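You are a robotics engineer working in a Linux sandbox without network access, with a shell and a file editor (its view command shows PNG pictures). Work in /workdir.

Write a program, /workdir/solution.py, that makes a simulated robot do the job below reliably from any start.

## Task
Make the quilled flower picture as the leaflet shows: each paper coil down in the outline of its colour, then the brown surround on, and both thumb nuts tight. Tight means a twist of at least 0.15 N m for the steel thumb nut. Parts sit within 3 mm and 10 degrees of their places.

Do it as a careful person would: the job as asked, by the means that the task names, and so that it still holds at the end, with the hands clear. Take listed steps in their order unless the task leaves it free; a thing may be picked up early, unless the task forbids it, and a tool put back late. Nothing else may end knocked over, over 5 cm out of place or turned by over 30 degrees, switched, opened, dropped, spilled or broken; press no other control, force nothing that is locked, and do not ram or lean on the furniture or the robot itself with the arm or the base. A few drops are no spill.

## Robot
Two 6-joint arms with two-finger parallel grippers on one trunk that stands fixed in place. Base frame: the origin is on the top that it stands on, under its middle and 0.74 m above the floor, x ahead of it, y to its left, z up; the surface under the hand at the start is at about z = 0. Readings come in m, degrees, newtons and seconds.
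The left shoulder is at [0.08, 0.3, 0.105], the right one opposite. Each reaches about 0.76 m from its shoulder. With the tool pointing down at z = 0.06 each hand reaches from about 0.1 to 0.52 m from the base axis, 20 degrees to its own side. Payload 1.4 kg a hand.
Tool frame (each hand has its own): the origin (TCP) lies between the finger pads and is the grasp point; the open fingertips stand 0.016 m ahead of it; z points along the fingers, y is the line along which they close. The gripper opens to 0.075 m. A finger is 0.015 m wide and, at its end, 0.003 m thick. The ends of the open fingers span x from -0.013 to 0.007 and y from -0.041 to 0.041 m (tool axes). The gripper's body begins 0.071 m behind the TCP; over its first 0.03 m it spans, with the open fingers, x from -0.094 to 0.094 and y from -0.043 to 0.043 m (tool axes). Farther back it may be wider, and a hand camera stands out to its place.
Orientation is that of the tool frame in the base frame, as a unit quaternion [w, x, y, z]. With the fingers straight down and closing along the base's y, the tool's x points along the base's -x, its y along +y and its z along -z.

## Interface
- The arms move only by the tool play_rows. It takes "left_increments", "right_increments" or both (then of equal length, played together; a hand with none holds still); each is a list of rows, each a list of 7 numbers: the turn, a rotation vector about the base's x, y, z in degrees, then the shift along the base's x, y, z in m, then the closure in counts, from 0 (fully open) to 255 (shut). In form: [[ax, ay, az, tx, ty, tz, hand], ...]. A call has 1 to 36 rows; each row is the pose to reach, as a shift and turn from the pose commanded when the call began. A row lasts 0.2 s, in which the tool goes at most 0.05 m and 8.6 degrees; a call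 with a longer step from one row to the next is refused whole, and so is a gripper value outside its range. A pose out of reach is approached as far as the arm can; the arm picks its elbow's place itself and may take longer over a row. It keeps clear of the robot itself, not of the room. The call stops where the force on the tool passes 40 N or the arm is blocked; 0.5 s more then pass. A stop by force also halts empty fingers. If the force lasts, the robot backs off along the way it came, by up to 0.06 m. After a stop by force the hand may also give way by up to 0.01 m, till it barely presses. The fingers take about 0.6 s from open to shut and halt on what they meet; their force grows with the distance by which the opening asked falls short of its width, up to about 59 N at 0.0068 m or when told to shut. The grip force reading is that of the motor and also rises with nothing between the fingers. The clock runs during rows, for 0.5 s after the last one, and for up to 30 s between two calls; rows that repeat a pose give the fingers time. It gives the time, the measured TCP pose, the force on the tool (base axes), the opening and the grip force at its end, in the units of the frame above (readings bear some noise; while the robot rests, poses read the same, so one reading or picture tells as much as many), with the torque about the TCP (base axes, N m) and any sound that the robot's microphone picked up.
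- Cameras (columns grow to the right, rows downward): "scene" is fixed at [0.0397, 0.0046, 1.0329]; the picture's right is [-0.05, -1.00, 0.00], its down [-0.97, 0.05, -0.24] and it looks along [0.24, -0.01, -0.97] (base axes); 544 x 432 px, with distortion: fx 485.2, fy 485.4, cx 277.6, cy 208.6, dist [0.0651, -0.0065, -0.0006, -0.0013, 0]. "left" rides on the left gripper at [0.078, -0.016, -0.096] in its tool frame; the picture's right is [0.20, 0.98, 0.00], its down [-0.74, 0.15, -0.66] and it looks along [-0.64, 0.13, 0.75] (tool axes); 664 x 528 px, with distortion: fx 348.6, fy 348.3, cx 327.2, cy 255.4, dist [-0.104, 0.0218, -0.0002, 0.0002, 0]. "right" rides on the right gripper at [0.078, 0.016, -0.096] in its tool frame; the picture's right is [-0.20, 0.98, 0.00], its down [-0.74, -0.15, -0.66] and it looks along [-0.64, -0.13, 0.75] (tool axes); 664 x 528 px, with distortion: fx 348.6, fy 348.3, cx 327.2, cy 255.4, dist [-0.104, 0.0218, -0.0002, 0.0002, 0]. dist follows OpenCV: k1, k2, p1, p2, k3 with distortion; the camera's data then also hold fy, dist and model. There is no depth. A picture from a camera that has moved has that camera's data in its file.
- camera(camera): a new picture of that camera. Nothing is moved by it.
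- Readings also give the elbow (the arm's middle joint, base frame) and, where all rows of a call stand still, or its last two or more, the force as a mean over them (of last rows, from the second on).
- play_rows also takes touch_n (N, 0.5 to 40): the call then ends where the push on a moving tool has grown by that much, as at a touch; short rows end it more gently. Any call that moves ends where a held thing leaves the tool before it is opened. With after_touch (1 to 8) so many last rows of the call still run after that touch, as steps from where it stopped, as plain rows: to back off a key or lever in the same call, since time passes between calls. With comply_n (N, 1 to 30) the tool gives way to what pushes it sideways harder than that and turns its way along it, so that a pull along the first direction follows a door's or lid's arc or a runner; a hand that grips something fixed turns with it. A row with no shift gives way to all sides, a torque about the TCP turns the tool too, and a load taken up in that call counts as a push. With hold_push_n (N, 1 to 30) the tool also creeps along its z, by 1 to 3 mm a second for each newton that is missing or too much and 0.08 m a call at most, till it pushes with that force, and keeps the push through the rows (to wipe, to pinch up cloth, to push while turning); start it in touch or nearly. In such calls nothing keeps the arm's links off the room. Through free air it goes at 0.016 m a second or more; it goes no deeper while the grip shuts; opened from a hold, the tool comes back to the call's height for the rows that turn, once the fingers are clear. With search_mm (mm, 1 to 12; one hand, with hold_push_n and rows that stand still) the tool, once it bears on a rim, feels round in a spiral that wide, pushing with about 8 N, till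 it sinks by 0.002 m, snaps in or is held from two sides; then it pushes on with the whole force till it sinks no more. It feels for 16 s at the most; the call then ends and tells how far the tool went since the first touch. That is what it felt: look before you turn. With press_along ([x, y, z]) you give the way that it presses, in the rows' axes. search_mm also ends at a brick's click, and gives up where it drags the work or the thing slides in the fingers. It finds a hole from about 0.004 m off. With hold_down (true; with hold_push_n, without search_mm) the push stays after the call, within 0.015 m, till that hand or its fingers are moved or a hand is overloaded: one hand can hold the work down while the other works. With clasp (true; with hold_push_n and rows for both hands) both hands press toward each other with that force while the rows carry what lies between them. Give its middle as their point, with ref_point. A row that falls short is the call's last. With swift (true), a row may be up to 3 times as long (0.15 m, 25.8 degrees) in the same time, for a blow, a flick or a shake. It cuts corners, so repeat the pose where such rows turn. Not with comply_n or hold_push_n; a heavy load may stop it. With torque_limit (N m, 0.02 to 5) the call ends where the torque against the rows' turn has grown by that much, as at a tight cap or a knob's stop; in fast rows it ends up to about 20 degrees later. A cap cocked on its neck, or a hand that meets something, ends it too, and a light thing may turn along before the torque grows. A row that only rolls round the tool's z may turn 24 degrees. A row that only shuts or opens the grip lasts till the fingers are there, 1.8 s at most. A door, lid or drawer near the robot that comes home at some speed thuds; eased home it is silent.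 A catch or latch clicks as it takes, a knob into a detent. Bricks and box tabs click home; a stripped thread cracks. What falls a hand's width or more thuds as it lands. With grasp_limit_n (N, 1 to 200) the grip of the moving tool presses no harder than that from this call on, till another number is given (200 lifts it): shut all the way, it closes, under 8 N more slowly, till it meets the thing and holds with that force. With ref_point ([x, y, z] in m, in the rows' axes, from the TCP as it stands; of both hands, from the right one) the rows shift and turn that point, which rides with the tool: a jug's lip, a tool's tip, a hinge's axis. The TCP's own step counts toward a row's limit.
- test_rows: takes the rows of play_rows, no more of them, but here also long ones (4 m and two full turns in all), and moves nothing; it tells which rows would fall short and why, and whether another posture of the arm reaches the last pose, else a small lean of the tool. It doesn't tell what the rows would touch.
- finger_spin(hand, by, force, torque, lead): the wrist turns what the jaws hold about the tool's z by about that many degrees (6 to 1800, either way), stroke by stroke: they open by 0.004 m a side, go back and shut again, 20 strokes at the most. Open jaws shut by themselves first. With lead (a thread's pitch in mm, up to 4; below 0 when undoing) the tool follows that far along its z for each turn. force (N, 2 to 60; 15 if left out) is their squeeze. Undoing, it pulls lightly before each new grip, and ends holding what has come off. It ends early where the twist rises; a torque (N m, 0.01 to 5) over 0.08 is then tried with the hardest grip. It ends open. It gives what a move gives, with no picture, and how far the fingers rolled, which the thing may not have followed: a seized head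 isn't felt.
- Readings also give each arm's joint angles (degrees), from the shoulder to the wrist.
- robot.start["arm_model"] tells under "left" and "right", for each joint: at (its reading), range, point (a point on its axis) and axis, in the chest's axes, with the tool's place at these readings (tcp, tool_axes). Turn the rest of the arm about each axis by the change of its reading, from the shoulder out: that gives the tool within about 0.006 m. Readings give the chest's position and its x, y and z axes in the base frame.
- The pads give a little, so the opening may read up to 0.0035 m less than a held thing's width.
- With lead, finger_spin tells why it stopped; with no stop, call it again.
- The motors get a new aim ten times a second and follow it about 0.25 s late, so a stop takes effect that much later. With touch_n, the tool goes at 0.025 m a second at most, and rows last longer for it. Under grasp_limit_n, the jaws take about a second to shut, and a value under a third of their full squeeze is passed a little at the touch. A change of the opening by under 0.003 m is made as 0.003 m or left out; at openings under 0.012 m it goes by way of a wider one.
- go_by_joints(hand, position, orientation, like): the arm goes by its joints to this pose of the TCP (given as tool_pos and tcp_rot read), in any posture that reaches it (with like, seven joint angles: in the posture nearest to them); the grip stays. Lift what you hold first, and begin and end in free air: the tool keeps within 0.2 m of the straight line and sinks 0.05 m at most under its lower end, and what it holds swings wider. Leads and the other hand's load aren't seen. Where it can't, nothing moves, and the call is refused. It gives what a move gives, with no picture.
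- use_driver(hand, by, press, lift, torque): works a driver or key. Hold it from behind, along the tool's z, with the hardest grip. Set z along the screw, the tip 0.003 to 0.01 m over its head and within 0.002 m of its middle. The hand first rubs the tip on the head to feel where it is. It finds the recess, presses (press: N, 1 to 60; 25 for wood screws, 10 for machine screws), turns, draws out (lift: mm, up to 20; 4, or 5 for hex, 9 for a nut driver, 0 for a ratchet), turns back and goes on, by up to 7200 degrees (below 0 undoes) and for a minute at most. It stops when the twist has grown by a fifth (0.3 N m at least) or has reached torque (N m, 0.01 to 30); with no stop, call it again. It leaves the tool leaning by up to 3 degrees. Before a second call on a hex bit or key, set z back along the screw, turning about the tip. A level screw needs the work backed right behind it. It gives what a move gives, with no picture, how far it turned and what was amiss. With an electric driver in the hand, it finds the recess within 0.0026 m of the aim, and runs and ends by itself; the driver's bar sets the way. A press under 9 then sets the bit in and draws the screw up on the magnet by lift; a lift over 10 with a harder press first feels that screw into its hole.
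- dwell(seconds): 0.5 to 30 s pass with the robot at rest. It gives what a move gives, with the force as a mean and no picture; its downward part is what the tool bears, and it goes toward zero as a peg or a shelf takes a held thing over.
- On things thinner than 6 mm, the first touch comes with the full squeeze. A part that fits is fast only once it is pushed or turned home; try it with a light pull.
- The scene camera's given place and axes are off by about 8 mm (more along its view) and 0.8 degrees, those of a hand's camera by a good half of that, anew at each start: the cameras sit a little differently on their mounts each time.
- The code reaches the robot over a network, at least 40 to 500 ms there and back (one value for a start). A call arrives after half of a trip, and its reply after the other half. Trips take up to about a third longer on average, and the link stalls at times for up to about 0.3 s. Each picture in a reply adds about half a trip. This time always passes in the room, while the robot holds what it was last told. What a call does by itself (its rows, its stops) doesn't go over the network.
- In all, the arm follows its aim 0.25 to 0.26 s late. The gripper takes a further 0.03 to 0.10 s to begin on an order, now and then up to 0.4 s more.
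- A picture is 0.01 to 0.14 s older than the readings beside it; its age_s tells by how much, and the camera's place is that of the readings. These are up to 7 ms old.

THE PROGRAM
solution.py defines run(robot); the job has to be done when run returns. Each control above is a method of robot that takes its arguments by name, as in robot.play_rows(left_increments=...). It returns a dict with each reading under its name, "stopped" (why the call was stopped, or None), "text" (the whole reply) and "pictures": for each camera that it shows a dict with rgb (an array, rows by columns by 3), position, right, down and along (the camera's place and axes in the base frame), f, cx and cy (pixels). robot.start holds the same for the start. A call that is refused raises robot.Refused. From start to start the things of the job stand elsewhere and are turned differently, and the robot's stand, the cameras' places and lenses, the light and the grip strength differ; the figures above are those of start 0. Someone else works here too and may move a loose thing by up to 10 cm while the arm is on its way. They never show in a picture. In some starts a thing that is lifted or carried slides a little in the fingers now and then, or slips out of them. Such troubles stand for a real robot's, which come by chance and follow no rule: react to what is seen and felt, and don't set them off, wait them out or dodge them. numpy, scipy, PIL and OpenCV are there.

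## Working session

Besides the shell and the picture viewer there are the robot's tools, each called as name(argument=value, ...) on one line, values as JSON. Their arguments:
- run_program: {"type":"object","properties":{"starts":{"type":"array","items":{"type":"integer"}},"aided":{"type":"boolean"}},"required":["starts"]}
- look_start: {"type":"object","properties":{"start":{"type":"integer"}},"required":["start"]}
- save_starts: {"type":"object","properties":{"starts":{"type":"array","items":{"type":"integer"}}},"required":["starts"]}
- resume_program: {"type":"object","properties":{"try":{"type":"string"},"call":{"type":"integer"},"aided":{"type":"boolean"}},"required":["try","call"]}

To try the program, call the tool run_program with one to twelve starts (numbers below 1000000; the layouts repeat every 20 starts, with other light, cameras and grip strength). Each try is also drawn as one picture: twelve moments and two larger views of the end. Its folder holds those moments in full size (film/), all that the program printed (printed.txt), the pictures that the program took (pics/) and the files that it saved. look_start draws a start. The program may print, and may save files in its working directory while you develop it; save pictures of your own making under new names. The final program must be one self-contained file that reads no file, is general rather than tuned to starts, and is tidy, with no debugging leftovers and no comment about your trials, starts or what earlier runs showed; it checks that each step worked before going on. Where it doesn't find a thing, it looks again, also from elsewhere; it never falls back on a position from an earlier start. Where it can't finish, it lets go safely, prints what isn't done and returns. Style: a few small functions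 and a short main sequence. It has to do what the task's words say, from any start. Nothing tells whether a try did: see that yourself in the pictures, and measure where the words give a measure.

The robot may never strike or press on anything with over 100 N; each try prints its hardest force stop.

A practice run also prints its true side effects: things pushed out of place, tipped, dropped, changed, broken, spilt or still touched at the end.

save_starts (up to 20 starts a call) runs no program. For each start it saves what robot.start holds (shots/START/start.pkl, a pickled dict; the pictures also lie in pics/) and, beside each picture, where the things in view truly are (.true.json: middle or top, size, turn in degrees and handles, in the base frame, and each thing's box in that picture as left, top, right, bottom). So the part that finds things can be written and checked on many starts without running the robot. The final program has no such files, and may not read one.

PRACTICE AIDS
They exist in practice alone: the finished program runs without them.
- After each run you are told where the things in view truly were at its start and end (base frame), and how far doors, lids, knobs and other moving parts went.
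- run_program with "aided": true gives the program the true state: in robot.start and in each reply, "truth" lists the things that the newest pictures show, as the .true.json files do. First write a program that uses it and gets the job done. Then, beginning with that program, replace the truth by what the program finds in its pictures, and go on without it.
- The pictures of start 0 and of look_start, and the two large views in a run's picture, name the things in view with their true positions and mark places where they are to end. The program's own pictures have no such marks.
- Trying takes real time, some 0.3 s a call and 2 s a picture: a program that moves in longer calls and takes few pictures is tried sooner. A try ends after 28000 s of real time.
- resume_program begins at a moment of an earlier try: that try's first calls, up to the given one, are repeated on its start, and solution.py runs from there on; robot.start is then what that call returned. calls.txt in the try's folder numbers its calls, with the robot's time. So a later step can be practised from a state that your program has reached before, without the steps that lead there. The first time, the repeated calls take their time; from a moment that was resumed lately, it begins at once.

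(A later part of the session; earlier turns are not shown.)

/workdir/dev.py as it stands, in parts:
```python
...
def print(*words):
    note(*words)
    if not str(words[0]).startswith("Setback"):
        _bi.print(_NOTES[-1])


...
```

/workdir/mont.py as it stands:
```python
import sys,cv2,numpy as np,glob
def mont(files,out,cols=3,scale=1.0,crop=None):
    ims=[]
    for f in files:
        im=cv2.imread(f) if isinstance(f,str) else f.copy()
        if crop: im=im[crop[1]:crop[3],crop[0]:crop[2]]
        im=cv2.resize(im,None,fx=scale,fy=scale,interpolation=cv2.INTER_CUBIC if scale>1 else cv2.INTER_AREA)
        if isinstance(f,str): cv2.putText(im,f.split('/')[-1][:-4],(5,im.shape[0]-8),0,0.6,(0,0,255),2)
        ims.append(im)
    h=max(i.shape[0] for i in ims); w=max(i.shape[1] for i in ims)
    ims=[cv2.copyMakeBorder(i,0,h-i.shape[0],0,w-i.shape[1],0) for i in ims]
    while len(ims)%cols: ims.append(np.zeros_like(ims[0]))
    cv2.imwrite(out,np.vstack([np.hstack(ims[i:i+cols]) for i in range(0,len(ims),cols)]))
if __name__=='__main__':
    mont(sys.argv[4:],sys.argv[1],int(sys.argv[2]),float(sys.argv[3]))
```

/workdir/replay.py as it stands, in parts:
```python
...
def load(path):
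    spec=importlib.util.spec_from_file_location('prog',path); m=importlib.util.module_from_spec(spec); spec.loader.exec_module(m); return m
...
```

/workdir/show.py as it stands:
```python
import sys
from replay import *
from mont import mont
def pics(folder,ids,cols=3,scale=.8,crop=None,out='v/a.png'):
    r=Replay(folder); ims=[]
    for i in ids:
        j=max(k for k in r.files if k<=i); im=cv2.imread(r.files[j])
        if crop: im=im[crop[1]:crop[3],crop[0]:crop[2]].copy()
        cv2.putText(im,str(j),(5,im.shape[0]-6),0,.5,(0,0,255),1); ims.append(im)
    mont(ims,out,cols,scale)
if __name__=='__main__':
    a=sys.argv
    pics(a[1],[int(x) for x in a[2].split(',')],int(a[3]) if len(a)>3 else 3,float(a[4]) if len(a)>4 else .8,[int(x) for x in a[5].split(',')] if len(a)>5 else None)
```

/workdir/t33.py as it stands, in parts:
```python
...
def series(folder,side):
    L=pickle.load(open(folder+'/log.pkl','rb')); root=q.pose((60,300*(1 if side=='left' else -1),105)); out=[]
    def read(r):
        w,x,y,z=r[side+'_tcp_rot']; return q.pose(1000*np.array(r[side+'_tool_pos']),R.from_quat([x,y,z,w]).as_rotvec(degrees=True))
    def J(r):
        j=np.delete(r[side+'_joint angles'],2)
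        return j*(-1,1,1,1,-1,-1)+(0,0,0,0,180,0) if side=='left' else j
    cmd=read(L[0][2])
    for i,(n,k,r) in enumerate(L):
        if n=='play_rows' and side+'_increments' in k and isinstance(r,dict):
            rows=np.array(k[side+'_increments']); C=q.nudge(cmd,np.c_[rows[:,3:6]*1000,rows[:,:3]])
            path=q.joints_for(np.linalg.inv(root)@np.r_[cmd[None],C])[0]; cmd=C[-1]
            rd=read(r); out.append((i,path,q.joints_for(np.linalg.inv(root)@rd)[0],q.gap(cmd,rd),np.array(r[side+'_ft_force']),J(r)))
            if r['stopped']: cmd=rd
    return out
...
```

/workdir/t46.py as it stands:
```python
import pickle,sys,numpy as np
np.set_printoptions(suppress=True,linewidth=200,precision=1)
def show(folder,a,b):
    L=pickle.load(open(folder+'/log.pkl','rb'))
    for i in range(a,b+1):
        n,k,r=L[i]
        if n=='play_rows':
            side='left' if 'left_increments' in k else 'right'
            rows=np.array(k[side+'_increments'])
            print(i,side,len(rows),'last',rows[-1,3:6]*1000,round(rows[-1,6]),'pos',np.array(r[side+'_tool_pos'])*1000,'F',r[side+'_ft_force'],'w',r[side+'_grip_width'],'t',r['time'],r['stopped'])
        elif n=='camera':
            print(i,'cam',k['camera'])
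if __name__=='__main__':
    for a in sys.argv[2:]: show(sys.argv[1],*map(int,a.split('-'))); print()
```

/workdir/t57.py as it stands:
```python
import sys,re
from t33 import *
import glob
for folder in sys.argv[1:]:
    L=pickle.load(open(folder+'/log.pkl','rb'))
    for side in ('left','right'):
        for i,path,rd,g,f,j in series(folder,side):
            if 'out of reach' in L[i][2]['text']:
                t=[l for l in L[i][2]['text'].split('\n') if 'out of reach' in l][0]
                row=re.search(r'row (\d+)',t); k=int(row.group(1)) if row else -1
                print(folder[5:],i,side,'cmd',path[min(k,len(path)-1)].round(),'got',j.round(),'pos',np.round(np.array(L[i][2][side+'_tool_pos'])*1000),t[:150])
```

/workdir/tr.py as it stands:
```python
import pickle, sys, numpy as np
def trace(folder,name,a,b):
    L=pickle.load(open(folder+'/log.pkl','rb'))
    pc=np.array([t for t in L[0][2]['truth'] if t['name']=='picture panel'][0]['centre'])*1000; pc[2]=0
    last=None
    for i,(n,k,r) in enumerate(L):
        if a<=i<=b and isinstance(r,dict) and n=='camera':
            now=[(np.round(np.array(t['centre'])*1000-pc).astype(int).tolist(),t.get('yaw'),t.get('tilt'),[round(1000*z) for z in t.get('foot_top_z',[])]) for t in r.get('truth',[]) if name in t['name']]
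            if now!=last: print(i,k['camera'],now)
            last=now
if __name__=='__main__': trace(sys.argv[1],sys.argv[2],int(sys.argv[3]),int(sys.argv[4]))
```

run_program(starts=[2], aided=true)

```text
start 2: the program ran to its end; ended at 24 s after 61 calls; force stops 0; side effects: none; picture: runs/016_start2/film.png
truly, at the start (base frame, m): centre coil middle [0.179, -0.087, 0.025], turned 81.0 degrees; petal coil middle [0.129, -0.168, 0.009], turned -91.0 degrees; petal coil middle [0.291, -0.196, 0.025], turned -147.0 degrees; petal coil middle [0.25, -0.071, 0.025], turned 175.0 degrees; petal coil middle [0.487, -0.208, 0.025], turned 53.0 degrees; petal coil middle [0.442, -0.298, 0.025], turned -170.0 degrees; leaf coil middle [0.408, -0.134, 0.025], turned -131.0 degrees; bud coil middle [0.211, -0.331, 0.009], turned 0.0 degrees; leaf coil middle [0.306, -0.308, 0.025], turned 45.0 degrees; bud coil middle [0.443, -0.012, 0.025], turned -120.0 degrees; picture surround middle [0.285, 0.35, 0.03], turned -90.0 degrees; steel thumb nut middle [0.351, -0.084, 0.023], turned 41.0 degrees; steel thumb nut middle [0.479, 0.19, 0.023], turned 132.0 degrees; quilling board middle [0.33, 0.085, 0.013], turned -90.0 degrees; picture panel middle [0.285, 0.085, 0.034], turned -90.0 degrees; quilling leaflet middle [0.613, 0.1, 0.133], turned -90.0 degrees
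truly, at the end (base frame, m): centre coil middle [0.179, -0.087, 0.025], turned 81.0 degrees; petal coil middle [0.129, -0.168, 0.009], turned -91.0 degrees; petal coil middle [0.291, -0.196, 0.025], turned -147.0 degrees; petal coil middle [0.25, -0.071, 0.025], turned 175.0 degrees; petal coil middle [0.487, -0.208, 0.025], turned 53.0 degrees; petal coil middle [0.442, -0.298, 0.025], turned -170.0 degrees; leaf coil middle [0.408, -0.134, 0.025], turned -131.0 degrees; bud coil middle [0.211, -0.331, 0.009], turned 0.0 degrees; leaf coil middle [0.306, -0.308, 0.025], turned 45.0 degrees; bud coil middle [0.443, -0.012, 0.025], turned -120.0 degrees; picture surround middle [0.285, 0.35, 0.03], turned -90.0 degrees; steel thumb nut middle [0.351, -0.084, 0.023], turned 41.0 degrees; steel thumb nut middle [0.479, 0.19, 0.023], turned 132.0 degrees; quilling board middle [0.33, 0.085, 0.013], turned -90.0 degrees; picture panel middle [0.285, 0.085, 0.034], turned -90.0 degrees; quilling leaflet middle [0.613, 0.1, 0.133], turned -90.0 degrees
t hand would fall short': "row 7, 8, 9, 10, 11 (row 7: the arm would meet the robot's body; short by 0.005 m and 0.0 degrees; no clear posture reaches the last pose from here)", 'truth': [{'name': 'centre coil', 'centre': [0.179, -0.087, 0.025], 'size': [0.024, 0.023, 0.017], 'yaw': 81.0, 'tilt': 0, 'foot_top_z': [0.016, 0.033]}, {'name': 'petal coil', 'centre': [0.129, -0.168, 0.009], 'size': [0.04, 0.024, 0.017], 'yaw': -91.0, 'tilt': 0, 'foot_top_z': [0.0, 0.017]}, {'name': 'petal coil', 'centre': [0.291, -0.196, 0.025], 'size': [0.04, 0.024, 0.017], 'yaw': -147.0, 'tilt': 0, 'foot_top_z': [0.016, 0.033]}, {'name': 'petal coil', 'centre': [0.25, -0.071, 0.025], 'size': [0.04, 0.024, 0.017], 'yaw': 175.0, 'tilt': 0, 'foot_top_z':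 [0.016, 0.033]}, {'name': 'petal coil', 'centre': [0.487, -0.208, 0.025], 'size': [0.04, 0.024, 0.017], 'yaw': 53.0, 'tilt': 0, 'foot_top_z': [0.016, 0.033]}, {'name': 'petal coil', 'centre': [0.442, -0.298, 0.025], 'size': [0.04, 0.024, 0.017], 'yaw': -170.0, 'tilt': 0, 'foot_top_z': [0.016, 0.033]}, {'name': 'leaf coil', 'centre': [0.408, -0.134, 0.025], 'size': [0.046, 0.018, 0.017], 'yaw': -131.0, 'tilt': 0, 'foot_top_z': [0.016, 0.033]}, {'name': 'bud coil', 'centre': [0.211, -0.331, 0.009], 'size': [0.018, 0.018, 0.017], 'yaw': 0.0, 'tilt': 90, 'foot_top_z': [-0.004, 0.021]}, {'name': 'leaf coil', 'centre': [0.306, -0.308, 0.025], 'size': [0.046, 0.018, 0.017], 'yaw': 45.0, 'tilt': 0, 'foot_top_z': [0.016, 0.033]}, {'name': 'bud coil', 'centre': [0.443, -0.012, 0.025], 'size': [0.018, 0.018, 0.017], 'yaw': -120.0, 'tilt': 0, 'foot_top_z': [0.016, 0.033]}, {'name': 'picture surround', 'centre': [0.285, 0.35, 0.03], 'size': [0.23, 0.21, 0.012], 'yaw': -90.0, 'tilt': 0, 'foot_top_z': [0.024, 0.036]}, {'name': 'steel thumb nut', 'centre': [0.351, -0.084, 0.023], 'size': [0.025, 0.025, 0.014], 'yaw': 41.0, 'tilt': 0, 'foot_top_z': [0.016, 0.03]}, {'name': 'steel thumb nut', 'centre': [0.479, 0.19, 0.023], 'size': [0.025, 0.025, 0.014], 'yaw': 132.0, 'tilt': 0, 'foot_top_z': [0.016, 0.03]}, {'name': 'quilling board', 'centre': [0.33, 0.085, 0.013], 'size': [0.8, 0.33, 0.025], 'yaw': -90.0, 'tilt': 0, 'foot_top_z': [0.0, 0.025]}, {'name': 'picture panel', 'centre': [0.285, 0.085, 0.034], 'size': [0.23, 0.21, 0.036], 'yaw': -90.0, 'tilt': 0, 'foot_top_z': [0.016, 0.052]}, {'name': 'quilling leaflet', 'centre': [0.613, 0.1, 0.133], 'size': [0.42, 0.193, 0.265], 'yaw': -90.0, 'tilt': 0, 'foot_top_z': [0.0, 0.265]}], 'pictures': {}}
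```

```bash
cd /workdir; python - <<'EOF'
import pickle,re
o=pickle.load(open('runs/016_start2/out.pkl','rb'))
print({k:v for k,v in o[0][3].items() if k not in('truth',)})
last=None
for yaw,x,y,t in o:
    s=[v for k,v in t.items() if 'short' in k] if isinstance(t,dict) else [t]
    mm=re.search(r'row (\d+): ([^;]*); short by ([\d.]+)',s[0]) if s else None
    if (yaw,x)!=last: print(); print(yaw,x,end=': '); last=(yaw,x)
    if mm:
        row=int(mm.group(1)); print(f"{(120 if row==2 else 130-10*row)+1000*float(mm.group(3)):4.0f}{'' if 'body' in mm.group(2) else '('+mm.group(2)[:22]+')'}",end=' ')
    else: print('  ok',end=' ')
EOF
```

```text
{'stopped': None, 'text': "right hand would fall short: row 7, 8, 9, 10, 11 (row 7: the arm would meet the robot's body; short by 0.005 m and 0.0 degrees; no clear posture reaches the last pose from here)", 'right hand would fall short': "row 7, 8, 9, 10, 11 (row 7: the arm would meet the robot's body; short by 0.005 m and 0.0 degrees; no clear posture reaches the last pose from here)", 'pictures': {}}

0 0:   65   36   ok   ok   66 
0 0.03:   75   53   ok   ok   65 
0 0.06:   76   56   ok   ok   ok 
0 0.09:   76   34   ok   ok   ok 
0 0.12:   ok   ok   ok   ok   ok 
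0 0.15:   ok   ok   ok   ok   ok 
90 0:   37   ok  124  148  153 
90 0.03:   75   ok   ok  124  127 
90 0.06:   96   66   ok   55   68 
90 0.09:   90   69   ok   ok   ok 
90 0.12:   76   51   ok   ok   ok 
90 0.15:   ok   ok   ok   ok   ok 
```

```bash
cd /workdir && sed -i "s/if r\['stopped'\]: cmd=rd/if r['stopped'] or 'out of reach' in r['text']: cmd=rd/" t33.py && cat > t58.py <<'EOF'
import sys
from t33 import *
for i,path,rd,g,f,j in series(sys.argv[1],sys.argv[2]):
    if i in map(int,sys.argv[3].split(',')): print(i); print(path.round().astype(int)); print('got',j)
EOF
python t58.py runs/015_start2 right 270,274 | tr -d '\n' | sed 's/\]\]/]\n/g; s/  */ /g'; echo; grep -n "Setback" runs/015_start2/notes.txt | cut -c1-90 | tail -14; python t57.py runs/015_start2 | cut -c1-140
```

```text
270[[-21 -14 130 65 91 32] [-21 -14 128 68 91 32] [-21 -15 126 71 91 32] [-18 -15 126 72 94 38] [-15 -15 126 73 97 44] [-12 -15 126 75 99 51] [ -9 -16 126 76 102 57] [ -6 -16 126 77 104 63] [ -3 -16 126 79 107 70] [ 0 -16 126 80 109 76] [ 3 -16 127 81 112 82] [ 6 -16 127 82 114 88] [ 10 -17 128 83 117 95] [ 13 -17 128 84 120 101] [ 16 -17 129 84 122 107] [ 19 -17 130 85 125 114] [ 22 -17 131 85 127 120] [ 22 -16 132 83 127 120] [ 22 -16 134 80 127 120] [ 22 -15 136 77 127 120] [ 22 -14 138 75 127 120] [ 22 -13 140 72 127 120] [ 22 -13 140 72 127 120]
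got [ 21. -17. 130.9 83.9 126.8 117.7]274[[-21 -14 130 65 92 32] [-21 -14 128 68 92 32] [-22 -15 125 70 92 32] [-18 -15 125 72 94 38] [-15 -15 125 73 97 45] [-12 -15 126 75 99 51] [ -9 -15 126 76 102 57] [ -6 -16 126 77 104 64] [ -3 -16 126 78 107 70] [ 1 -16 126 80 109 76] [ 4 -16 127 81 112 83] [ 7 -16 127 82 115 89] [ 10 -16 127 83 117 95] [ 13 -16 128 84 120 102] [ 16 -17 129 84 122 108] [ 19 -17 129 85 125 114] [ 23 -17 130 85 127 121] [ 23 -16 132 83 127 121] [ 23 -16 134 80 127 121] [ 23 -15 136 78 127 121] [ 23 -14 138 75 127 121] [ 23 -13 140 72 127 121] [ 23 -13 140 72 127 121]
got [ 20.8 -17. 130.9 84. 126.6 117.6]
28:[102] Setback: the right arm stopped: out of reach
29:[107] Setback: the right arm stopped: out of reach
30:[112] Setback: the right arm stopped: out of reach
31:[118] Setback: the left arm stopped: out of reach
95:[270] Setback: the right arm stopped: out of reach
96:[274] Setback: the right arm stopped: out of reach
97:[278] Setback: the right arm stopped: out of reach
98:[282] Setback: the right arm stopped: out of reach
99:[286] Setback: the right arm stopped: out of reach
124:[373] Setback: the left arm stopped: out of reach
125:[379] Setback: the left arm stopped: out of reach
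126:[383] Setback: the left arm stopped: out of reach
127:[390] Setback: the right arm stopped: out of reach
128:[395] Setback: the left arm stopped: out of reach
015_start2 86 left cmd [-84.  43.  59.  76.  89. -94.] got [-84.  43.  58.  78.  89. -94.] pos [  73. -165.   75.] left hand out of reach, a
015_start2 91 left cmd [-94.  46.  53.  78.  88.  75.] got [-94.  46.  52.  79.  88.  75.] pos [  73. -164.   77.] left hand out of reach, a
015_start2 95 left cmd [-81.  43.  58.  77. 119.  88.] got [-81.  43.  57.  78. 119.  89.] pos [  88. -160.   76.] left hand out of reach, a
015_start2 118 left cmd [-72.  49.  57.  79. 118. -82.] got [-72.  48.  58.  79. 118. -82.] pos [  84. -159.   73.] left hand out of reach, 
015_start2 373 left cmd [-97.  44.  57.  78.  58. -95.] got [-97.  44.  55.  80.  58. -96.] pos [  56. -166.   79.] left hand out of reach, 
015_start2 379 left cmd [-90.  44.  54.  82.  98. 104.] got [-90.  43.  55.  81.  98. 104.] pos [  79. -164.   77.] left hand out of reach, 
015_start2 383 left cmd [-90.  45.  58.  72.  97.  55.] got [-90.  44.  55.  74.  97.  55.] pos [  76. -158.   66.] left hand out of reach, 
015_start2 395 left cmd [-92.  44.  49.  76.  88.  26.] got [-91.  45.  47.  77.  88.  26.] pos [  75. -161.   99.] left hand out of reach, 
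015_start2 102 right cmd [ 59. -18. 135.  70.  83.  51.] got [ 59. -18. 133.  72.  83.  51.] pos [  79. -162.   77.] right hand out of reach
015_start2 107 right cmd [103. -31. 139.  72.  91. -85.] got [103. -31. 138.  72.  91. -84.] pos [  76. -160.   76.] right hand out of reach
015_start2 112 right cmd [ 95. -32. 138.  72. 110.  88.] got [ 94. -32. 137.  73. 110.  87.] pos [  65. -160.   77.] right hand out of reach
015_start2 270 right cmd [ 22. -16. 132.  83. 127. 120.] got [ 21. -17. 131.  84. 127. 118.] pos [ 215. -314.   87.] right hand out of reach
015_start2 274 right cmd [ 23. -16. 132.  83. 127. 121.] got [ 21. -17. 131.  84. 127. 118.] pos [ 215. -314.   87.] right hand out of reach
015_start2 278 right cmd [ 23. -17. 133.  83. 127. 120.] got [ 22. -18. 131.  84. 127. 118.] pos [ 215. -313.   86.] right hand out of reach
015_start2 282 right cmd [ 22. -16. 132.  83. 127. 121.] got [ 20. -17. 131.  84. 127. 117.] pos [ 215. -315.   89.] right hand out of reach
015_start2 286 right cmd [ 23. -16. 135.  80. 128. 119.] got [ 21. -18. 133.  82. 128. 117.] pos [ 216. -315.   81.] right hand out of reach
015_start2 390 right cmd [ 73. -19. 138.  62.  91.  41.] got [ 72. -20. 137.  64.  91.  41.] pos [  76. -159.   55.] right hand out of reach
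```

```bash
cd /workdir && python t33.py runs/015_start2 right 100 275 | awk 'NR<4 || NR%6==0' | cut -c1-200; sed -n 88,97p runs/015_start2/notes.txt | cut -c1-140
```

```text
102 dcmd [ 89.19 -11.5   38.86 -21.19  -9.09  50.38] dread [ 88.92 -14.42  31.33 -10.74  -8.97  49.89] err [-0.16 -3.29 -7.35 10.53  0.18 -0.31] [ 0.4 -1.3 40.2]
104 dcmd [ 15.58   0.79  -1.23  -6.24   7.59 -23.23] dread [ 15.72   1.18  -1.33  -6.31   7.47 -23.  ] err [ 0.13  0.4  -0.11 -0.07 -0.13  0.23] [-0.7  0.8 -0.5]
106 dcmd [ 16.26  -8.3   -0.85   8.73   0.13 -65.81] dread [ 15.52  -8.07  -1.04   8.53   0.12 -66.01] err [-0.6   0.63 -0.3  -0.27 -0.14  0.03] [ 0.9  2.  -0.2]
110 dcmd [-12.78   6.68   1.64  -7.97  -0.24  51.78] dread [-12.67   7.1    1.38  -7.94  -0.17  52.11] err [-0.1   0.31 -0.26  0.15  0.13 -0.26] [0.9 0.2 0.3]
126 dcmd [ 0.11  0.68  3.2  -3.77 -0.01 -0.17] dread [ 0.08  0.61  3.03 -3.65  0.   -0.27] err [-0.1  -0.5   0.5  -0.29 -0.34 -0.17] [-0.6  0.2  1.1]
134 dcmd [0. 0. 0. 0. 0. 0.] dread [-0.11  0.04  0.11 -0.08 -0.09  0.  ] err [ 0.01  0.06 -0.29  0.2  -0.1   0.01] [0.  0.7 0.9]
163 dcmd [  1.36   0.34   6.59  -4.63  -5.54 -36.68] dread [  1.36   1.15   5.02  -3.4   -5.44 -36.6 ] err [-0.05  0.09 -0.39  0.3  -0.13  0.02] [0.3 0.1 1. ]
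172 dcmd [ 0.06 -0.47  3.34 -2.84 -0.07  0.32] dread [-0.   -0.29  3.21 -2.59 -0.07  0.34] err [-0.04  0.24 -0.55  0.43 -0.2  -0.05] [-0.1  0.2  0.5]
183 dcmd [-81.44 -22.36  10.    13.21   1.     3.62] dread [-81.46 -22.13   9.53  13.42   1.15   3.73] err [ 0.02 -0.16 -0.01 -0.2  -0.13  0.06] [0.9 0.1 0.4]
215 dcmd [-0.05 -0.18  0.31 -0.2  -0.03  0.02] dread [-0.11  0.04  0.17 -0.1  -0.03 -0.04] err [-0.    0.3  -0.43  0.29 -0.25 -0.25] [-0.3  0.8 -0.3]
226 dcmd [  1.17 -10.89  17.38 -14.01  -6.86 -41.33] dread [  0.89 -10.73  17.21 -13.81  -7.1  -41.41] err [-0.11 -0.04  0.02  0.06 -0.36  0.11] [-0.4  0.7 -0. ]
235 dcmd [-0.05 -0.34  2.92 -2.68 -0.04  0.12] dread [ 0.13 -0.15  2.51 -2.36  0.02  0.13] err [ 0.14  0.49 -0.81  0.44 -0.26 -0.04] [-1.3  1.7 -0.1]
246 dcmd [  3.36   0.21  -1.14   7.87   0.74 -58.24] dread [  3.16   0.69  -1.9    8.4    0.28 -58.36] err [-0.11 -0.02  0.14 -0.07 -0.53 -0.07] [-0.5  0.3 -0.8]
255 dcmd [ 0.21 -1.4   5.07 -5.22  0.07  0.21] dread [ 0.12 -1.53  5.58 -5.54  0.05  0.15] err [ 0.03 -0.25  0.46 -0.37  0.03 -0.03] [-0.3 -0.3 -0.4]
265 dcmd [  1.32  -1.63   1.95  -3.46  -0.45 -13.45] dread [  1.14  -1.1    0.88  -2.49  -0.71 -13.33] err [-0.11  0.38 -0.34  0.05 -0.2  -0.02] [ 0.7  0.9 -1. ]
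[258]   in hand 0.96 [-0.   0.   0.1] free 0.96 [-0.3 -0.1  0.4  0.  -0.3] 17.2
[258]    off 46.0 [ 0.1 -0.9 -0.5] [ 0.1 -0.9 -0.5] [1.6, 1.9, 1.2]
[260]   in hand 0.96 [-0.  -0.  -0.1] free 0.96 [-0.3 -0.1  0.4  0.1 -0.3] 17.2
[260]    off 46.0 [ 0.1 -0.9 -0.5] [ 0.1 -0.9 -0.5] [0.5, 1.8, 0.1]
[262]   in hand 0.96 [ 0.  0. -0.] free 0.96 [-0.3 -0.   0.4 -0.1 -0.3] 17.2
[262]    off 36.5 [1.3 1.2 1.7] [1.3 1.2 1.7] [1.9, 2.8, 3.4]
[266] inspect teal True [ 0.5  0.6 -0.9] 0.34
[270] Setback: the right arm stopped: out of reach
[274] Setback: the right arm stopped: out of reach
[278] Setback: the right arm stopped: out of reach
```

```bash
cd /workdir && awk -F'[][]' '$2>=270 && $2<=330' runs/015_start3/notes.txt | cut -c1-150 | head -60
```

```text
[270]   in hand 0.77 [-0.1  0.3 11.9] free 0.81 [ 1.3 -0.  -1.1 -1.2  3.6] 16.8
[270]    off 36.5 [-0.5  0.7  4.7] [-0.5  0.7  4.7] [2.9, 3.6, 7.3]
[272]   in hand 0.76 [-0.   0.1  2.2] free 0.83 [ 1.1 -0.1 -0.8 -1.1  3.6] 16.8
[272]    off 46.0 [ 1.9 -1.4 -2. ] [ 1.9 -1.4 -2. ] [1.6, 2.7, 0.5]
[274]   in hand 0.73 [ -0.   -0.4 -14.7] free 0.84 [ 0.9  0.3 -0.5  0.1  3.7] 16.8
[274]    off 46.0 [ 0.8 -1.2  0.2] [ 0.8 -1.2  0.2] [2.5, 2.5, 2.2]
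[276]   in hand 0.73 [ 0.   0.  -0.6] free 0.82 [ 0.8  0.3 -0.5 -0.9  3.5] 16.8
[276]    off 46.0 [-1.8  0.4 -0.6] [-1.8  0.4 -0.6] [4.6, 7.7, 0.5]
[278]   in hand 0.76 [ 0.   0.3 12.2] free 0.8 [ 1.1  0.  -0.9 -1.3  3.5] 16.8
[278]    off 46.0 [0.1 0.3 1.4] [0.1 0.3 1.4] [-2.8, -3.2, -1.2]
[280]   in hand 0.79 [-0.2  0.1 -0.1] free 0.85 [ 1.3 -0.1 -1.1  0.   3.9] 16.8
[280]    off 36.5 [ 1.4 -0.4  4.8] [ 1.4 -0.4  4.8] [2.2, 4.4, 7.5]
[282]   in hand 0.76 [ 0.   0.  -0.1] free 0.82 [ 1.4 -0.1 -1.1 -0.5  3.8] 16.8
[282]    off 46.0 [0.3 0.1 0.3] [0.3 0.1 0.3] [-1.6, -5.5, -1.3]
[284]   in hand 0.45 [ -0.5  -0.6 -15.9] free 0.79 [ 1.6  0.4 -0.8  0.3  8.2] 17.1
[284]    off 36.5 [-0.4 -1.4  4.3] [-0.4 -1.4  4.3] [4.1, 4.8, 6.9]
[286]   in hand 0.78 [-0. -0. -0.] free 0.75 [ 0.2  0.1 -0.3 -1.9 -0.2] 17.1
[286]    off 46.0 [-2.  -0.2 -2.1] [-2.  -0.2 -2.1] [2.4, 3.9, 0.1]
[288]   in hand 0.76 [-0.   0.   0.4] free 0.74 [ 0.3  0.  -0.4 -1.7 -0.1] 17.1
[288]    off 46.0 [-1.3  0.9 -0. ] [-1.3  0.9 -0. ] [-1.6, -1.8, -0.7]
[290]   in hand 0.76 [ 0.   0.  -0.1] free 0.74 [ 0.1  0.  -0.2 -1.4  0. ] 17.1
[290]    off 46.0 [-0.5 -0.7 -1.3] [-0.5 -0.7 -1.3] [3.1, 4.7, 1.6]
[292]   in hand 0.27 [-0.3  0.5 16.7] free 0.63 [ 0.4 -0.6 -0.1 -1.8  8.7] 17.1
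[292]    off 36.5 [0.3 0.6 4.2] [0.3 0.6 4.2] [-2.3, -2.4, 3.8]
[294]   in hand 0.58 [-0. -0. -0.] free 0.57 [-0.1  0.   0.1 -1.6 -0.2] 17.1
[294]    off 46.0 [ 1.2 -1.1 -2.4] [ 1.2 -1.1 -2.4] [3.3, 2.8, -0.6]
[296]   in hand 0.61 [-0.  -0.  -0.3] free 0.6 [ 0.   0.  -0.1 -1.6 -0.2] 17.1
[296]    off 46.0 [ 0.8  0.5 -0.6] [ 0.8  0.5 -0.6] [0.3, -1.4, -2.0]
[298]   in hand 0.58 [-0.   0.   0.1] free 0.58 [ 0.2  0.1 -0.2 -1.6  0.1] 17.1
[298]    off 46.0 [-1.   0.2 -0.9] [-1.   0.2 -0.9] [1.6, 2.9, 0.5]
[300]   in hand 0.61 [0.  0.  0.3] free 0.6 [-0.1  0.   0.  -1.6 -0.4] 17.1
[300]    off 46.0 [-0.9  0.2 -0.7] [-0.9  0.2 -0.7] [3.0, 5.8, -0.4]
[302]   in hand 0.61 [-0.2 -0.1 -0.8] free 0.6 [-0.2  0.   0.4 -1.7  1. ] 17.1
[302]    off 36.5 [0.1 0.9 5.4] [0.1 0.9 5.4] [0.6, -0.8, 5.9]
[302] Setback: keeps catching
[314]   close 0.89 [ 0.6  0.3 -0.8 -0.3  0.3  0.4]
[314] teal left final [-81.2 -93.1  35.3] 0 tilt 0
[317]   gripped [ 0.  -0.1 -0.9] [-0.4 -0.3 -0.2]
[319]   in hand 0.75 [-0.2  0.2 -8.2] free 0.74 [ 0.5  0.  -0.7 -0.9  0.1] 17.1
[321]   in hand 0.76 [ 0.   0.  -0.5] free 0.74 [ 1.2 -0.1 -1.5 -0.7  0.7] 17.1
[321]    off 46.0 [-0.8  0.1 -0.8] [-0.8  0.1 -0.8] [0.3, -0.1, 1.4]
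[323]   in hand 0.76 [0.  0.  0.1] free 0.74 [ 1.1 -0.  -1.3 -0.8  0.5] 17.1
[323]    off 46.0 [-0.8  0.2 -0.8] [-0.8  0.2 -0.8] [-0.1, -0.8, 0.4]
[325]   in hand 0.76 [-0.   0.   0.3] free 0.74 [ 1.  -0.1 -1.2 -0.6  0.5] 17.1
[325]    off 46.0 [-0.3  0.3 -0.7] [-0.3  0.3 -0.7] [0.9, -0.7, 0.2]
[327]   in hand 0.78 [ 0.   0.  -0.3] free 0.76 [ 0.8 -0.  -1.1 -0.6  0.3] 17.1
[327]    off 36.5 [ 0.9 -0.4  1.5] [ 0.9 -0.4  1.5] [-2.5, 2.2, 0.8]
```

```bash
cd /workdir && awk -F'[][]' '$2>=245 && $2<=269' runs/015_start3/notes.txt | cut -c1-150 | tail -18; python tr.py runs/015_start3 bud 240 330 | cut -c1-130; grep -v "in hand\|  off \|  bar\|turned" runs/015_start4/notes.txt | awk -F'[][]' '$2>=205 && $2<=400' | cut -c1-140
```

```text
[245] inspect teal True [-0.7 -0.3  1.5] 0.5
[250]   close 0.93 [ 0.3 -0.2 -0.3 -0.1  0.   2.1]
[250] teal right final [ 198.2 -187.7   23.9] 0 tilt 10
[254]   gripped [0.3 0.9 0.7] [-0.2  0.8  0.2]
[256]   in hand 0.88 [-1.9 -0.4 -0.7] free 0.85 [ 0.5  0.  -0.8 -0.6 -0.7] 16.8
[258]   in hand 0.9 [-0.   0.   0.7] free 0.88 [ 0.3 -0.  -0.5 -0.1 -0.6] 16.8
[258]    off 46.0 [-0.1  0.1  0.1] [-0.1  0.1  0.1] [1.9, 2.4, 0.9]
[260]   in hand 0.82 [-0.5  0.   3.1] free 0.83 [ 1.  -0.  -0.8 -1.3  2.5] 16.8
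[260]    off 36.5 [0.3 0.7 4.8] [0.3 0.7 4.8] [2.5, 4.7, 7.0]
[262]   in hand 0.76 [ -0.   -0.3 -10.8] free 0.82 [ 1.   0.2 -0.8 -0.6  2.7] 16.8
[262]    off 46.0 [ 2.3 -0.6  0.4] [ 2.3 -0.6  0.4] [-2.5, -5.0, -1.0]
[264]   in hand 0.79 [0.  0.2 7.3] free 0.81 [ 1.   0.1 -0.9 -0.8  2.7] 16.8
[264]    off 46.0 [-1.2  1.7  0.7] [-1.2  1.7  0.7] [-2.4, -2.5, -1.5]
[266]   in hand 0.75 [-0.  -0.2 -7.9] free 0.81 [ 0.9  0.3 -0.6 -0.7  2.6] 16.8
[266]    off 46.0 [ 1.8 -0.1  1.3] [ 1.8 -0.1  1.3] [-3.2, -4.9, -1.7]
[268]   in hand 0.75 [ 0.  -0.  -1.4] free 0.82 [ 0.7  0.3 -0.4 -0.6  2.5] 16.8
[268]    off 46.0 [-1.   1.   0.6] [-1.   1.   0.6] [-1.8, -2.9, -1.2]
241 right [([-24, -66, 36], 43.0, 0, [28, 45]), ([197, -187, 25], 100.0, 0, [16, 33])]
245 right [([-24, -66, 37], 43.0, 0, [28, 45]), ([197, -187, 25], 100.0, 0, [16, 33])]
254 right [([-24, -66, 37], 43.0, 0, [28, 45]), ([198, -186, 26], 102.0, 1, [17, 34])]
256 right [([-24, -66, 37], 43.0, 0, [28, 45]), ([-25, 65, 57], 160.0, 0, [49, 66])]
258 right [([-24, -66, 37], 43.0, 0, [28, 45]), ([-26, 65, 48], 160.0, 1, [39, 57])]
260 right [([-24, -66, 37], 43.0, 0, [28, 45]), ([-26, 65, 43], 160.0, 3, [34, 52])]
262 right [([-24, -66, 37], 43.0, 0, [28, 45]), ([-24, 64, 48], 160.0, 3, [39, 57])]
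264 right [([-24, -66, 37], 43.0, 0, [28, 45]), ([-27, 66, 49], 160.0, 3, [39, 58])]
266 right [([-24, -66, 37], 43.0, 0, [28, 45]), ([-24, 64, 49], 160.0, 3, [40, 58])]
268 right [([-24, -66, 37], 43.0, 0, [28, 45]), ([-27, 65, 48], 160.0, 3, [39, 58])]
270 right [([-24, -66, 37], 43.0, 0, [28, 45]), ([-26, 64, 43], 160.0, 4, [34, 52])]
272 right [([-24, -66, 37], 43.0, 0, [28, 45]), ([-25, 61, 46], 159.0, 4, [37, 55])]
274 right [([-24, -66, 37], 43.0, 0, [28, 45]), ([-27, 62, 48], 160.0, 4, [39, 57])]
276 right [([-24, -66, 37], 43.0, 0, [28, 45]), ([-29, 63, 47], 160.0, 4, [38, 57])]
278 right [([-24, -66, 37], 43.0, 0, [28, 45]), ([-26, 63, 49], 159.0, 4, [40, 59])]
280 right [([-24, -66, 37], 43.0, 0, [28, 45]), ([-25, 62, 43], 159.0, 4, [34, 52])]
282 right [([-24, -66, 37], 43.0, 0, [28, 45]), ([-25, 65, 48], 159.0, 4, [39, 57])]
284 right [([-24, -66, 37], 43.0, 0, [28, 45]), ([-25, 65, 42], 159.0, 8, [33, 52])]
286 right [([-24, -66, 37], 43.0, 0, [28, 45]), ([-27, 64, 45], 160.0, 1, [37, 54])]
288 right [([-24, -66, 37], 43.0, 0, [28, 45]), ([-26, 65, 47], 160.0, 1, [39, 56])]
290 right [([-24, -66, 37], 43.0, 0, [28, 45]), ([-26, 63, 46], 160.0, 1, [38, 55])]
292 right [([-24, -66, 37], 43.0, 0, [28, 45]), ([-25, 65, 43], 160.0, 7, [33, 52])]
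294 right [([-24, -66, 37], 43.0, 0, [28, 45]), ([-26, 63, 45], 159.0, 1, [37, 54])]
296 right [([-24, -66, 37], 43.0, 0, [28, 45]), ([-27, 64, 47], 160.0, 1, [38, 56])]
298 right [([-24, -66, 37], 43.0, 0, [28, 45]), ([-28, 64, 47], 160.0, 1, [38, 55])]
302 right [([-24, -66, 37], 43.0, 0, [28, 45]), ([-28, 65, 43], 160.0, 1, [35, 52])]
304 right [([-24, -66, 37], 43.0, 0, [28, 45]), ([-81, -93, 49], 160.0, 1, [40, 58])]
309 right [([-24, -66, 37], 43.0, 0, [28, 45]), ([-81, -93, 37], 160.0, 0, [28, 45])]
317 left [([-24, -66, 37], 43.0, 0, [28, 45]), ([-81, -93, 37], 160.0, 1, [28, 45])]
319 left [([-24, -66, 37], 43.0, 0, [28, 45]), ([-25, 65, 59], 104.0, 1, [50, 68])]
321 left [([-24, -66, 37], 43.0, 0, [28, 45]), ([-26, 67, 46], 104.0, 1, [38, 55])]
325 left [([-24, -66, 37], 43.0, 0, [28, 45]), ([-25, 67, 47], 104.0, 1, [38, 55])]
327 left [([-24, -66, 37], 43.0, 0, [28, 45]), ([-24, 66, 39], 104.0, 1, [31, 48])]
[212] inspect green True [ 1.5  1.1 -2.9] 2.31
[217]   close 1.0 [-0.4  0.   0.4  0.3  0.8 -0.7]
[217] green right final [ 166.3 -383.1   24.6] 1 tilt 0
[221]   gripped [0.8 1.3 1. ] [ 0.2  0.8 -0.4]
[236] inspect green True [ 1.   0.1 -1.4] 3.22
[241]   close 0.86 [ 1.1  0.7 -0.8 -0.6 -0.2 -0.7]
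[241] teal right final [180.  -45.1  23.3] 0 tilt 20
[245]   gripped [-0.4 -0.1 -0.8] [0.2 0.1 0.6]
[283] Setback: keeps catching
[292]   close 0.95 [-0.5 -0.3  0.8  0.   0.2 -4.7]
[292] teal right final [-88.3 -94.1  37.8] 1 tilt 0
[296]   gripped [ 0.6  0.3 -0.4] [ 0.2 -0.2  0. ]
[312] inspect teal True [ 0.8  0.2 -1.6] 0.64
[317]   close 0.93 [-0.5  0.3  0.5 -0.4  0.1 -1.9]
[317] teal right final [-153.6 -285.4    9.3] 1 tilt 0
[321]   gripped [-0.   0.4 -0.8] [-0.3 -0.3 -0.3]
[338] inspect teal True [ 0.7  0.3 -0.6] 1.02
[340] inspect yellow True [ 1.2  1.4 -2.2] 0.32
[342] inspect orange True [ 0.  -0.5  0.2] 0.23
[344] inspect red True [ 0.4  0.1 -0.5] 0.94
[346] inspect blue True [-0.1 -0.6  0.6] 0.36
[348] inspect purple True [-0.1  0.4 -0.5] 0.85
[350] inspect pink True [ 0.  -0.4 -0.1] 0.52
[352] inspect green True [ 1.7  1.4 -3.6] 4.21
[354] inspect green True [ 1.   0.1 -1.3] 3.26
[356] inspect teal True [ 0.7  0.  -1. ] 0.55
[358] inspect teal True [ 1.3  1.  -1.7] 0.07
[361] surround 0.54 0.44 [ -0.9 271.8  30.    0.    0.   -0. ]
[361] left [  5.4 103.   13.8  31.3  -0.  177.3]
[366] Setback: the surround is not where it was
[370] surround 0.78 0.68 [ -0.2 265.6  30.    0.    0.   -0.2]
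[370] left [ -0.  103.   12.7   0.    0.    0. ]
[375]   gripped [-0.4  0.2 -0.2] [ 0.3  0.4 -0.3]
```

```bash
cd /workdir && python show.py runs/015_start4 361,366,370 3 .8; python tr.py runs/015_start4 surround 0 380 | cut -c1-130;  python tr.py runs/015_start4 bud 238 262 | cut -c1-130; awk -F'[][]' '$2>=245 && $2<=258' runs/015_start4/notes.txt | cut -c1-150
```

```text
3 scene [([0, 265, 30], -90.0, 0, [24, 36])]
377 left [([2, 265, 64], -90.0, 0, [58, 71])]
379 left [([0, 3, 69], -90.0, 1, [60, 78])]
239 right [([178, -46, 25], 120.0, 0, [16, 33])]
247 right [([-25, -67, 60], 118.0, 1, [52, 69])]
249 right [([-27, -67, 49], 118.0, 1, [40, 58])]
251 right [([-26, -67, 43], 118.0, 4, [34, 52])]
253 right [([-30, -70, 50], 118.0, 1, [41, 58])]
255 right [([-31, -69, 50], 118.0, 1, [41, 59])]
257 right [([-31, -69, 43], 118.0, 1, [35, 52])]
259 right [([-32, -71, 48], 118.0, 1, [40, 57])]
261 right [([-32, -71, 44], 118.0, 1, [35, 52])]
[245]   gripped [-0.4 -0.1 -0.8] [0.2 0.1 0.6]
[247]   in hand 0.86 [-0.3 -0.7  0.6] free 0.85 [-1.  -0.3  1.2 -2.  -0.4] 17.0
[249]   in hand 0.87 [ 0.  -0.  -0.1] free 0.85 [-1.3 -0.3  1.6 -3.  -0.4] 17.0
[249]    off 46.0 [-0.1  0.1  1.2] [-0.1  0.1  1.2] [0.6, -0.7, 1.7]
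[251]   in hand 0.3 [-0.4  0.3 12.3] free 0.74 [-2.6 -1.   3.2 -2.1  4.2] 17.0
[251]    off 36.5 [3.7 2.1 2.4] [3.7 2.1 2.4] [-0.1, 0.2, 6.5]
[253]   in hand 0.72 [-0.1  0.   0.9] free 0.69 [-0.1 -0.   0.1 -2.1  0.2] 17.0
[253]    off 46.0 [ 1.  -0.5 -0.2] [ 1.  -0.5 -0.2] [2.3, 3.3, 0.5]
[255]   in hand 0.71 [ 0.  -0.   0.1] free 0.7 [ 0.  -0.  -0.  -2.3  0.1] 17.0
[255]    off 46.0 [0.4 0.5 0.2] [0.4 0.5 0.2] [0.0, 0.1, -0.7]
[257]   in hand 0.72 [-0.2 -0.1 -0.8] free 0.7 [ 0.3  0.  -0.4 -2.1  0.9] 17.0
[257]    off 36.5 [0.1 0.3 3.2] [0.1 0.3 3.2] [1.6, 1.3, 6.5]
```

```bash
cd /workdir && grep -v "in hand\|  off \|  bar\|turned" runs/015_start3/notes.txt | awk -F'[][]' '$2>=400' | cut -c1-140 | grep -v "inspect [a-z]* True" ; python tr.py runs/015_start3 nut 440 580 | cut -c1-130 | awk 'NR%3==0' | tail -22
```

```text
[436] surround 0.62 0.75 [-0.6 -0.7 34.   0.   0.   0. ]
[442]   close 0.84 [ 6.2  1.2 -2.1  3.2 -4.  -4.7]
[442] steel left final [197.8  88.5  26.8] 1 tilt 0
[446]   gripped [0.3 0.  0.7] [0.4 0.3 0.4]
[554] Setback: the left arm stopped: stopped in row 8 (left hand): the held thing left the tool; the commanded pose is now the measured one
[568] Setback: the part isn't properly between the fingers
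[570] Setback: the left arm stopped: stopped in row 3 (left hand): the held thing left the tool; the commanded pose is now the measured one
[593]   close 0.94 [-1.4  1.2  1.1  0.3 -0.4  3.2]
[593] steel right final [ 148.5 -136.4   23.2] 0 tilt 0
[597]   gripped [ 0.5 -1.1 -0.1] [ 0.6 -0.7 -0. ]
[706] Setback: the right arm stopped: stopped in row 13 (right hand): the held thing left the tool; the commanded pose is now the measured o
[720] Setback: the right arm stopped: stopped in row 14 (right hand): the held thing left the tool; the commanded pose is now the measured o
[741] Setback: the right arm stopped: stopped in row 10 (right hand): the held thing left the tool; the commanded pose is now the measured o
[755] Setback: the right arm stopped: stopped in row 10 (right hand): the held thing left the tool; the commanded pose is now the measured o
[770] Setback: the right arm stopped: stopped in row 12 (right hand): the held thing left the tool; the commanded pose is now the measured o
[808] The picture is finished.
[808] cpu 49 robot time 1566.3
450 left [([148, -136, 23], -154.0, 0, [16, 30]), ([0, 101, 61], -15.0, 3, [53, 69])]
467 left [([148, -136, 23], -154.0, 0, [16, 30]), ([1, 103, 53], -176.0, 0, [46, 60])]
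486 left [([148, -136, 23], -154.0, 0, [16, 30]), ([1, 104, 51], 67.0, 0, [44, 58])]
506 left [([148, -136, 23], -154.0, 0, [16, 30]), ([1, 104, 50], -51.0, 0, [43, 57])]
525 left [([148, -136, 23], -154.0, 0, [16, 30]), ([1, 104, 49], -166.0, 0, [42, 56])]
545 left [([148, -136, 23], -154.0, 0, [16, 30]), ([-5, 103, 47], 83.0, 0, [40, 54])]
566 left [([148, -136, 23], -154.0, 0, [16, 30]), ([-5, 103, 47], -91.0, 0, [40, 54])]
```

View /workdir/v/a.png

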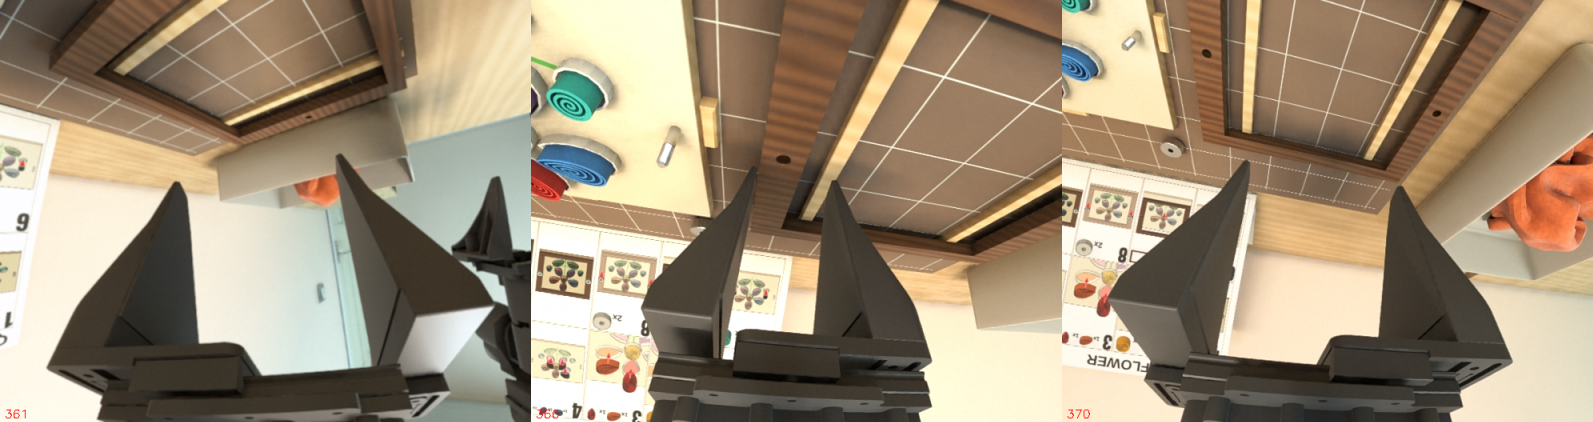

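```bash
cd /workdir && awk -F'[][]' '$2>=530 && $2<=590' runs/015_start3/notes.txt | cut -c1-130;  awk -F'[][]' '$2>=685 && $2<=790' runs/015_start3/notes.txt | cut -c1-130; python t46.py runs/015_start3 538-556 | cut -c1-190
```

```text
[535]   turned 47.91 0 [0.6 0.1 0.2 0.8] [0.1, -3.5, 2.1] 0.04
[541]   turned 47.41 0 [0.8 0.  0.1 0.7] [2.6, -3.9, 2.3] 0.07
[548]   turned 47.41 0 [-5.1 -1.8  0.   2. ] [-3.1, -1.1, 5.7] 0.25
[554] Setback: the left arm stopped: stopped in row 8 (left hand): the held thing left the tool; the commanded pose is now the mea
[558] inspect steel True [-0.1  0.  -6.2] 0.0
[563]   turned 46.57 1 [-0.2 -1.7  0.8 59.1] [-3.8, 1.6, 1.5] -0.08
[568] Setback: the part isn't properly between the fingers
[570] Setback: the left arm stopped: stopped in row 3 (left hand): the held thing left the tool; the commanded pose is now the mea
[572] inspect steel True [-0.3  0.4 -5. ] 0.0
[577]   turned 46.28 1 [  0.1  -1.7   1.2 147.9] [2.5, 0.0, 1.6] -0.11
[583]   turned 46.71 2 [ -0.1  -1.6   1.2 146.8] [3.0, -1.1, 2.4] -0.07
[686]   turned 47.7 0 [-0.2 -0.2  0.8  0.3] [0.0, -1.3, 2.8] 0.0
[693]   turned 47.82 0 [-0.7  0.7 -0.6  0.7] [5.5, 3.4, 0.7] 0.08
[700]   turned 47.32 1 [ 1.3 -1.  -0.8 22.4] [-2.5, -1.5, 0.2] -0.03
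[706] Setback: the right arm stopped: stopped in row 13 (right hand): the held thing left the tool; the commanded pose is now the 
[710] inspect steel True [-1.6 -1.  -3.4] 0.0
[715]   turned 46.95 1 [  0.8  -0.7   0.8 158. ] [4.2, 3.4, 3.4] -0.14
[720] Setback: the right arm stopped: stopped in row 14 (right hand): the held thing left the tool; the commanded pose is now the 
[724] inspect steel True [-1.5 -1.  -3.4] 0.0
[729]   turned 46.63 0 [ 1.  -1.5  0.2  2.1] [2.6, 0.5, 3.3] 0.35
[736]   turned 47.03 1 [  0.7  -2.   -0.7 154.6] [2.4, 2.4, 1.4] -0.08
[741] Setback: the right arm stopped: stopped in row 10 (right hand): the held thing left the tool; the commanded pose is now the 
[745] inspect steel True [-1.3 -0.9 -3.7] 0.0
[750]   turned 46.71 1 [  1.5  -1.8  -0.6 156.8] [2.8, 3.2, 2.3] -0.05
[755] Setback: the right arm stopped: stopped in row 10 (right hand): the held thing left the tool; the commanded pose is now the 
[759] inspect steel True [-1.4 -0.9 -3.7] 0.0
[764]   turned 47.76 1 [  0.9  -1.1  -0.3 155.7] [2.2, 2.4, 2.3] 0.0
[770] Setback: the right arm stopped: stopped in row 12 (right hand): the held thing left the tool; the commanded pose is now the 
[774] inspect steel True [-1.3 -0.9 -3.6] 0.0
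[779]   turned 46.66 1 [  0.6   0.1   0.7 154.9] [3.5, 2.8, 3.8] -0.07
[784]   turned 46.67 2 [  1.4  -2.3  -0.4 154.2] [3.0, 1.9, 2.0] -0.06
[788] inspect yellow True [ 0.8  0.4 -1.6] 0.21
[790] inspect orange True [-0.3  0.   0.1] 0.41
538 left 12 last [-1.9 -0.1  0.6] 145 pos [333.9 133.7  57.7] F [2.6, -2.6, 0.3] w 0.0324 t 966.2 None
539 cam left
540 left 3 last [0. 0. 0.] 255 pos [334.5 134.4  57.8] F [-3.3, 0.0, -0.6] w 0.0237 t 969.4 None
541 left 22 last [ 3.5 -2.2  0. ] 255 pos [337.6 130.1  57.9] F [2.6, -3.9, 2.3] w 0.0237 t 974.6 None
542 left 2 last [0. 0. 0.] 145 pos [337.5 130.5  57.8] F [2.2, -1.5, 0.9] w 0.0327 t 976.1 None
543 left 12 last [-1.9  2.2 -1.1] 145 pos [336.  133.2  57.1] F [1.8, -1.6, -0.4] w 0.0327 t 979.3 None
544 left 12 last [-2.   0.2  0.6] 145 pos [332.3 133.8  57.4] F [3.3, -1.6, 2.8] w 0.0306 t 982.6 None
545 cam left
546 left 2 last [ 1.   1.6 -0.3] 145 pos [332.1 134.3  57.5] F [-0.1, 0.7, 0.9] w 0.0336 t 985.0 None
547 left 3 last [0. 0. 0.] 255 pos [330.6 135.7  57.3] F [-3.5, 2.5, 0.8] w 0.024 t 986.8 None
548 left 22 last [ 2.8 -3.5  0.5] 255 pos [331.6 128.3  57.7] F [-3.1, -1.1, 5.7] w 0.0237 t 994.5 None
549 left 2 last [0. 0. 0.] 145 pos [335.4 132.1  57.7] F [-3.6, 0.6, 0.0] w 0.0327 t 996.0 None
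550 left 12 last [-1.4  2.3 -0.9] 145 pos [336.5 133.3  56.8] F [-3.2, 0.9, -0.8] w 0.0327 t 999.2 None
551 left 12 last [-2.   0.4  0.7] 145 pos [333.8 134.6  57.7] F [2.3, -1.6, 0.9] w 0.0315 t 1002.5 None
552 cam left
553 left 3 last [0. 0. 0.] 255 pos [331.2 135.6  57.8] F [4.0, -1.3, 2.4] w 0.024 t 1004.8 None
554 left 22 last [ 3.3 -2.9  0.4] 255 pos [348.4 131.1  57.3] F [1.0, 1.1, -0.3] w 0.0 t 1008.9 stopped in row 8 (left hand): the held thing left the tool; the commanded pose is now the meas
555 left 2 last [0. 0. 0.] 128 pos [347.5 131.7  57.5] F [-1.5, 1.2, -1.2] w 0.0381 t 1010.4 None
556 left 6 last [-0.5  0.8 32.3] 128 pos [345.8 132.6  88.1] F [1.2, 0.0, -1.4] w 0.0381 t 1012.4 None
```

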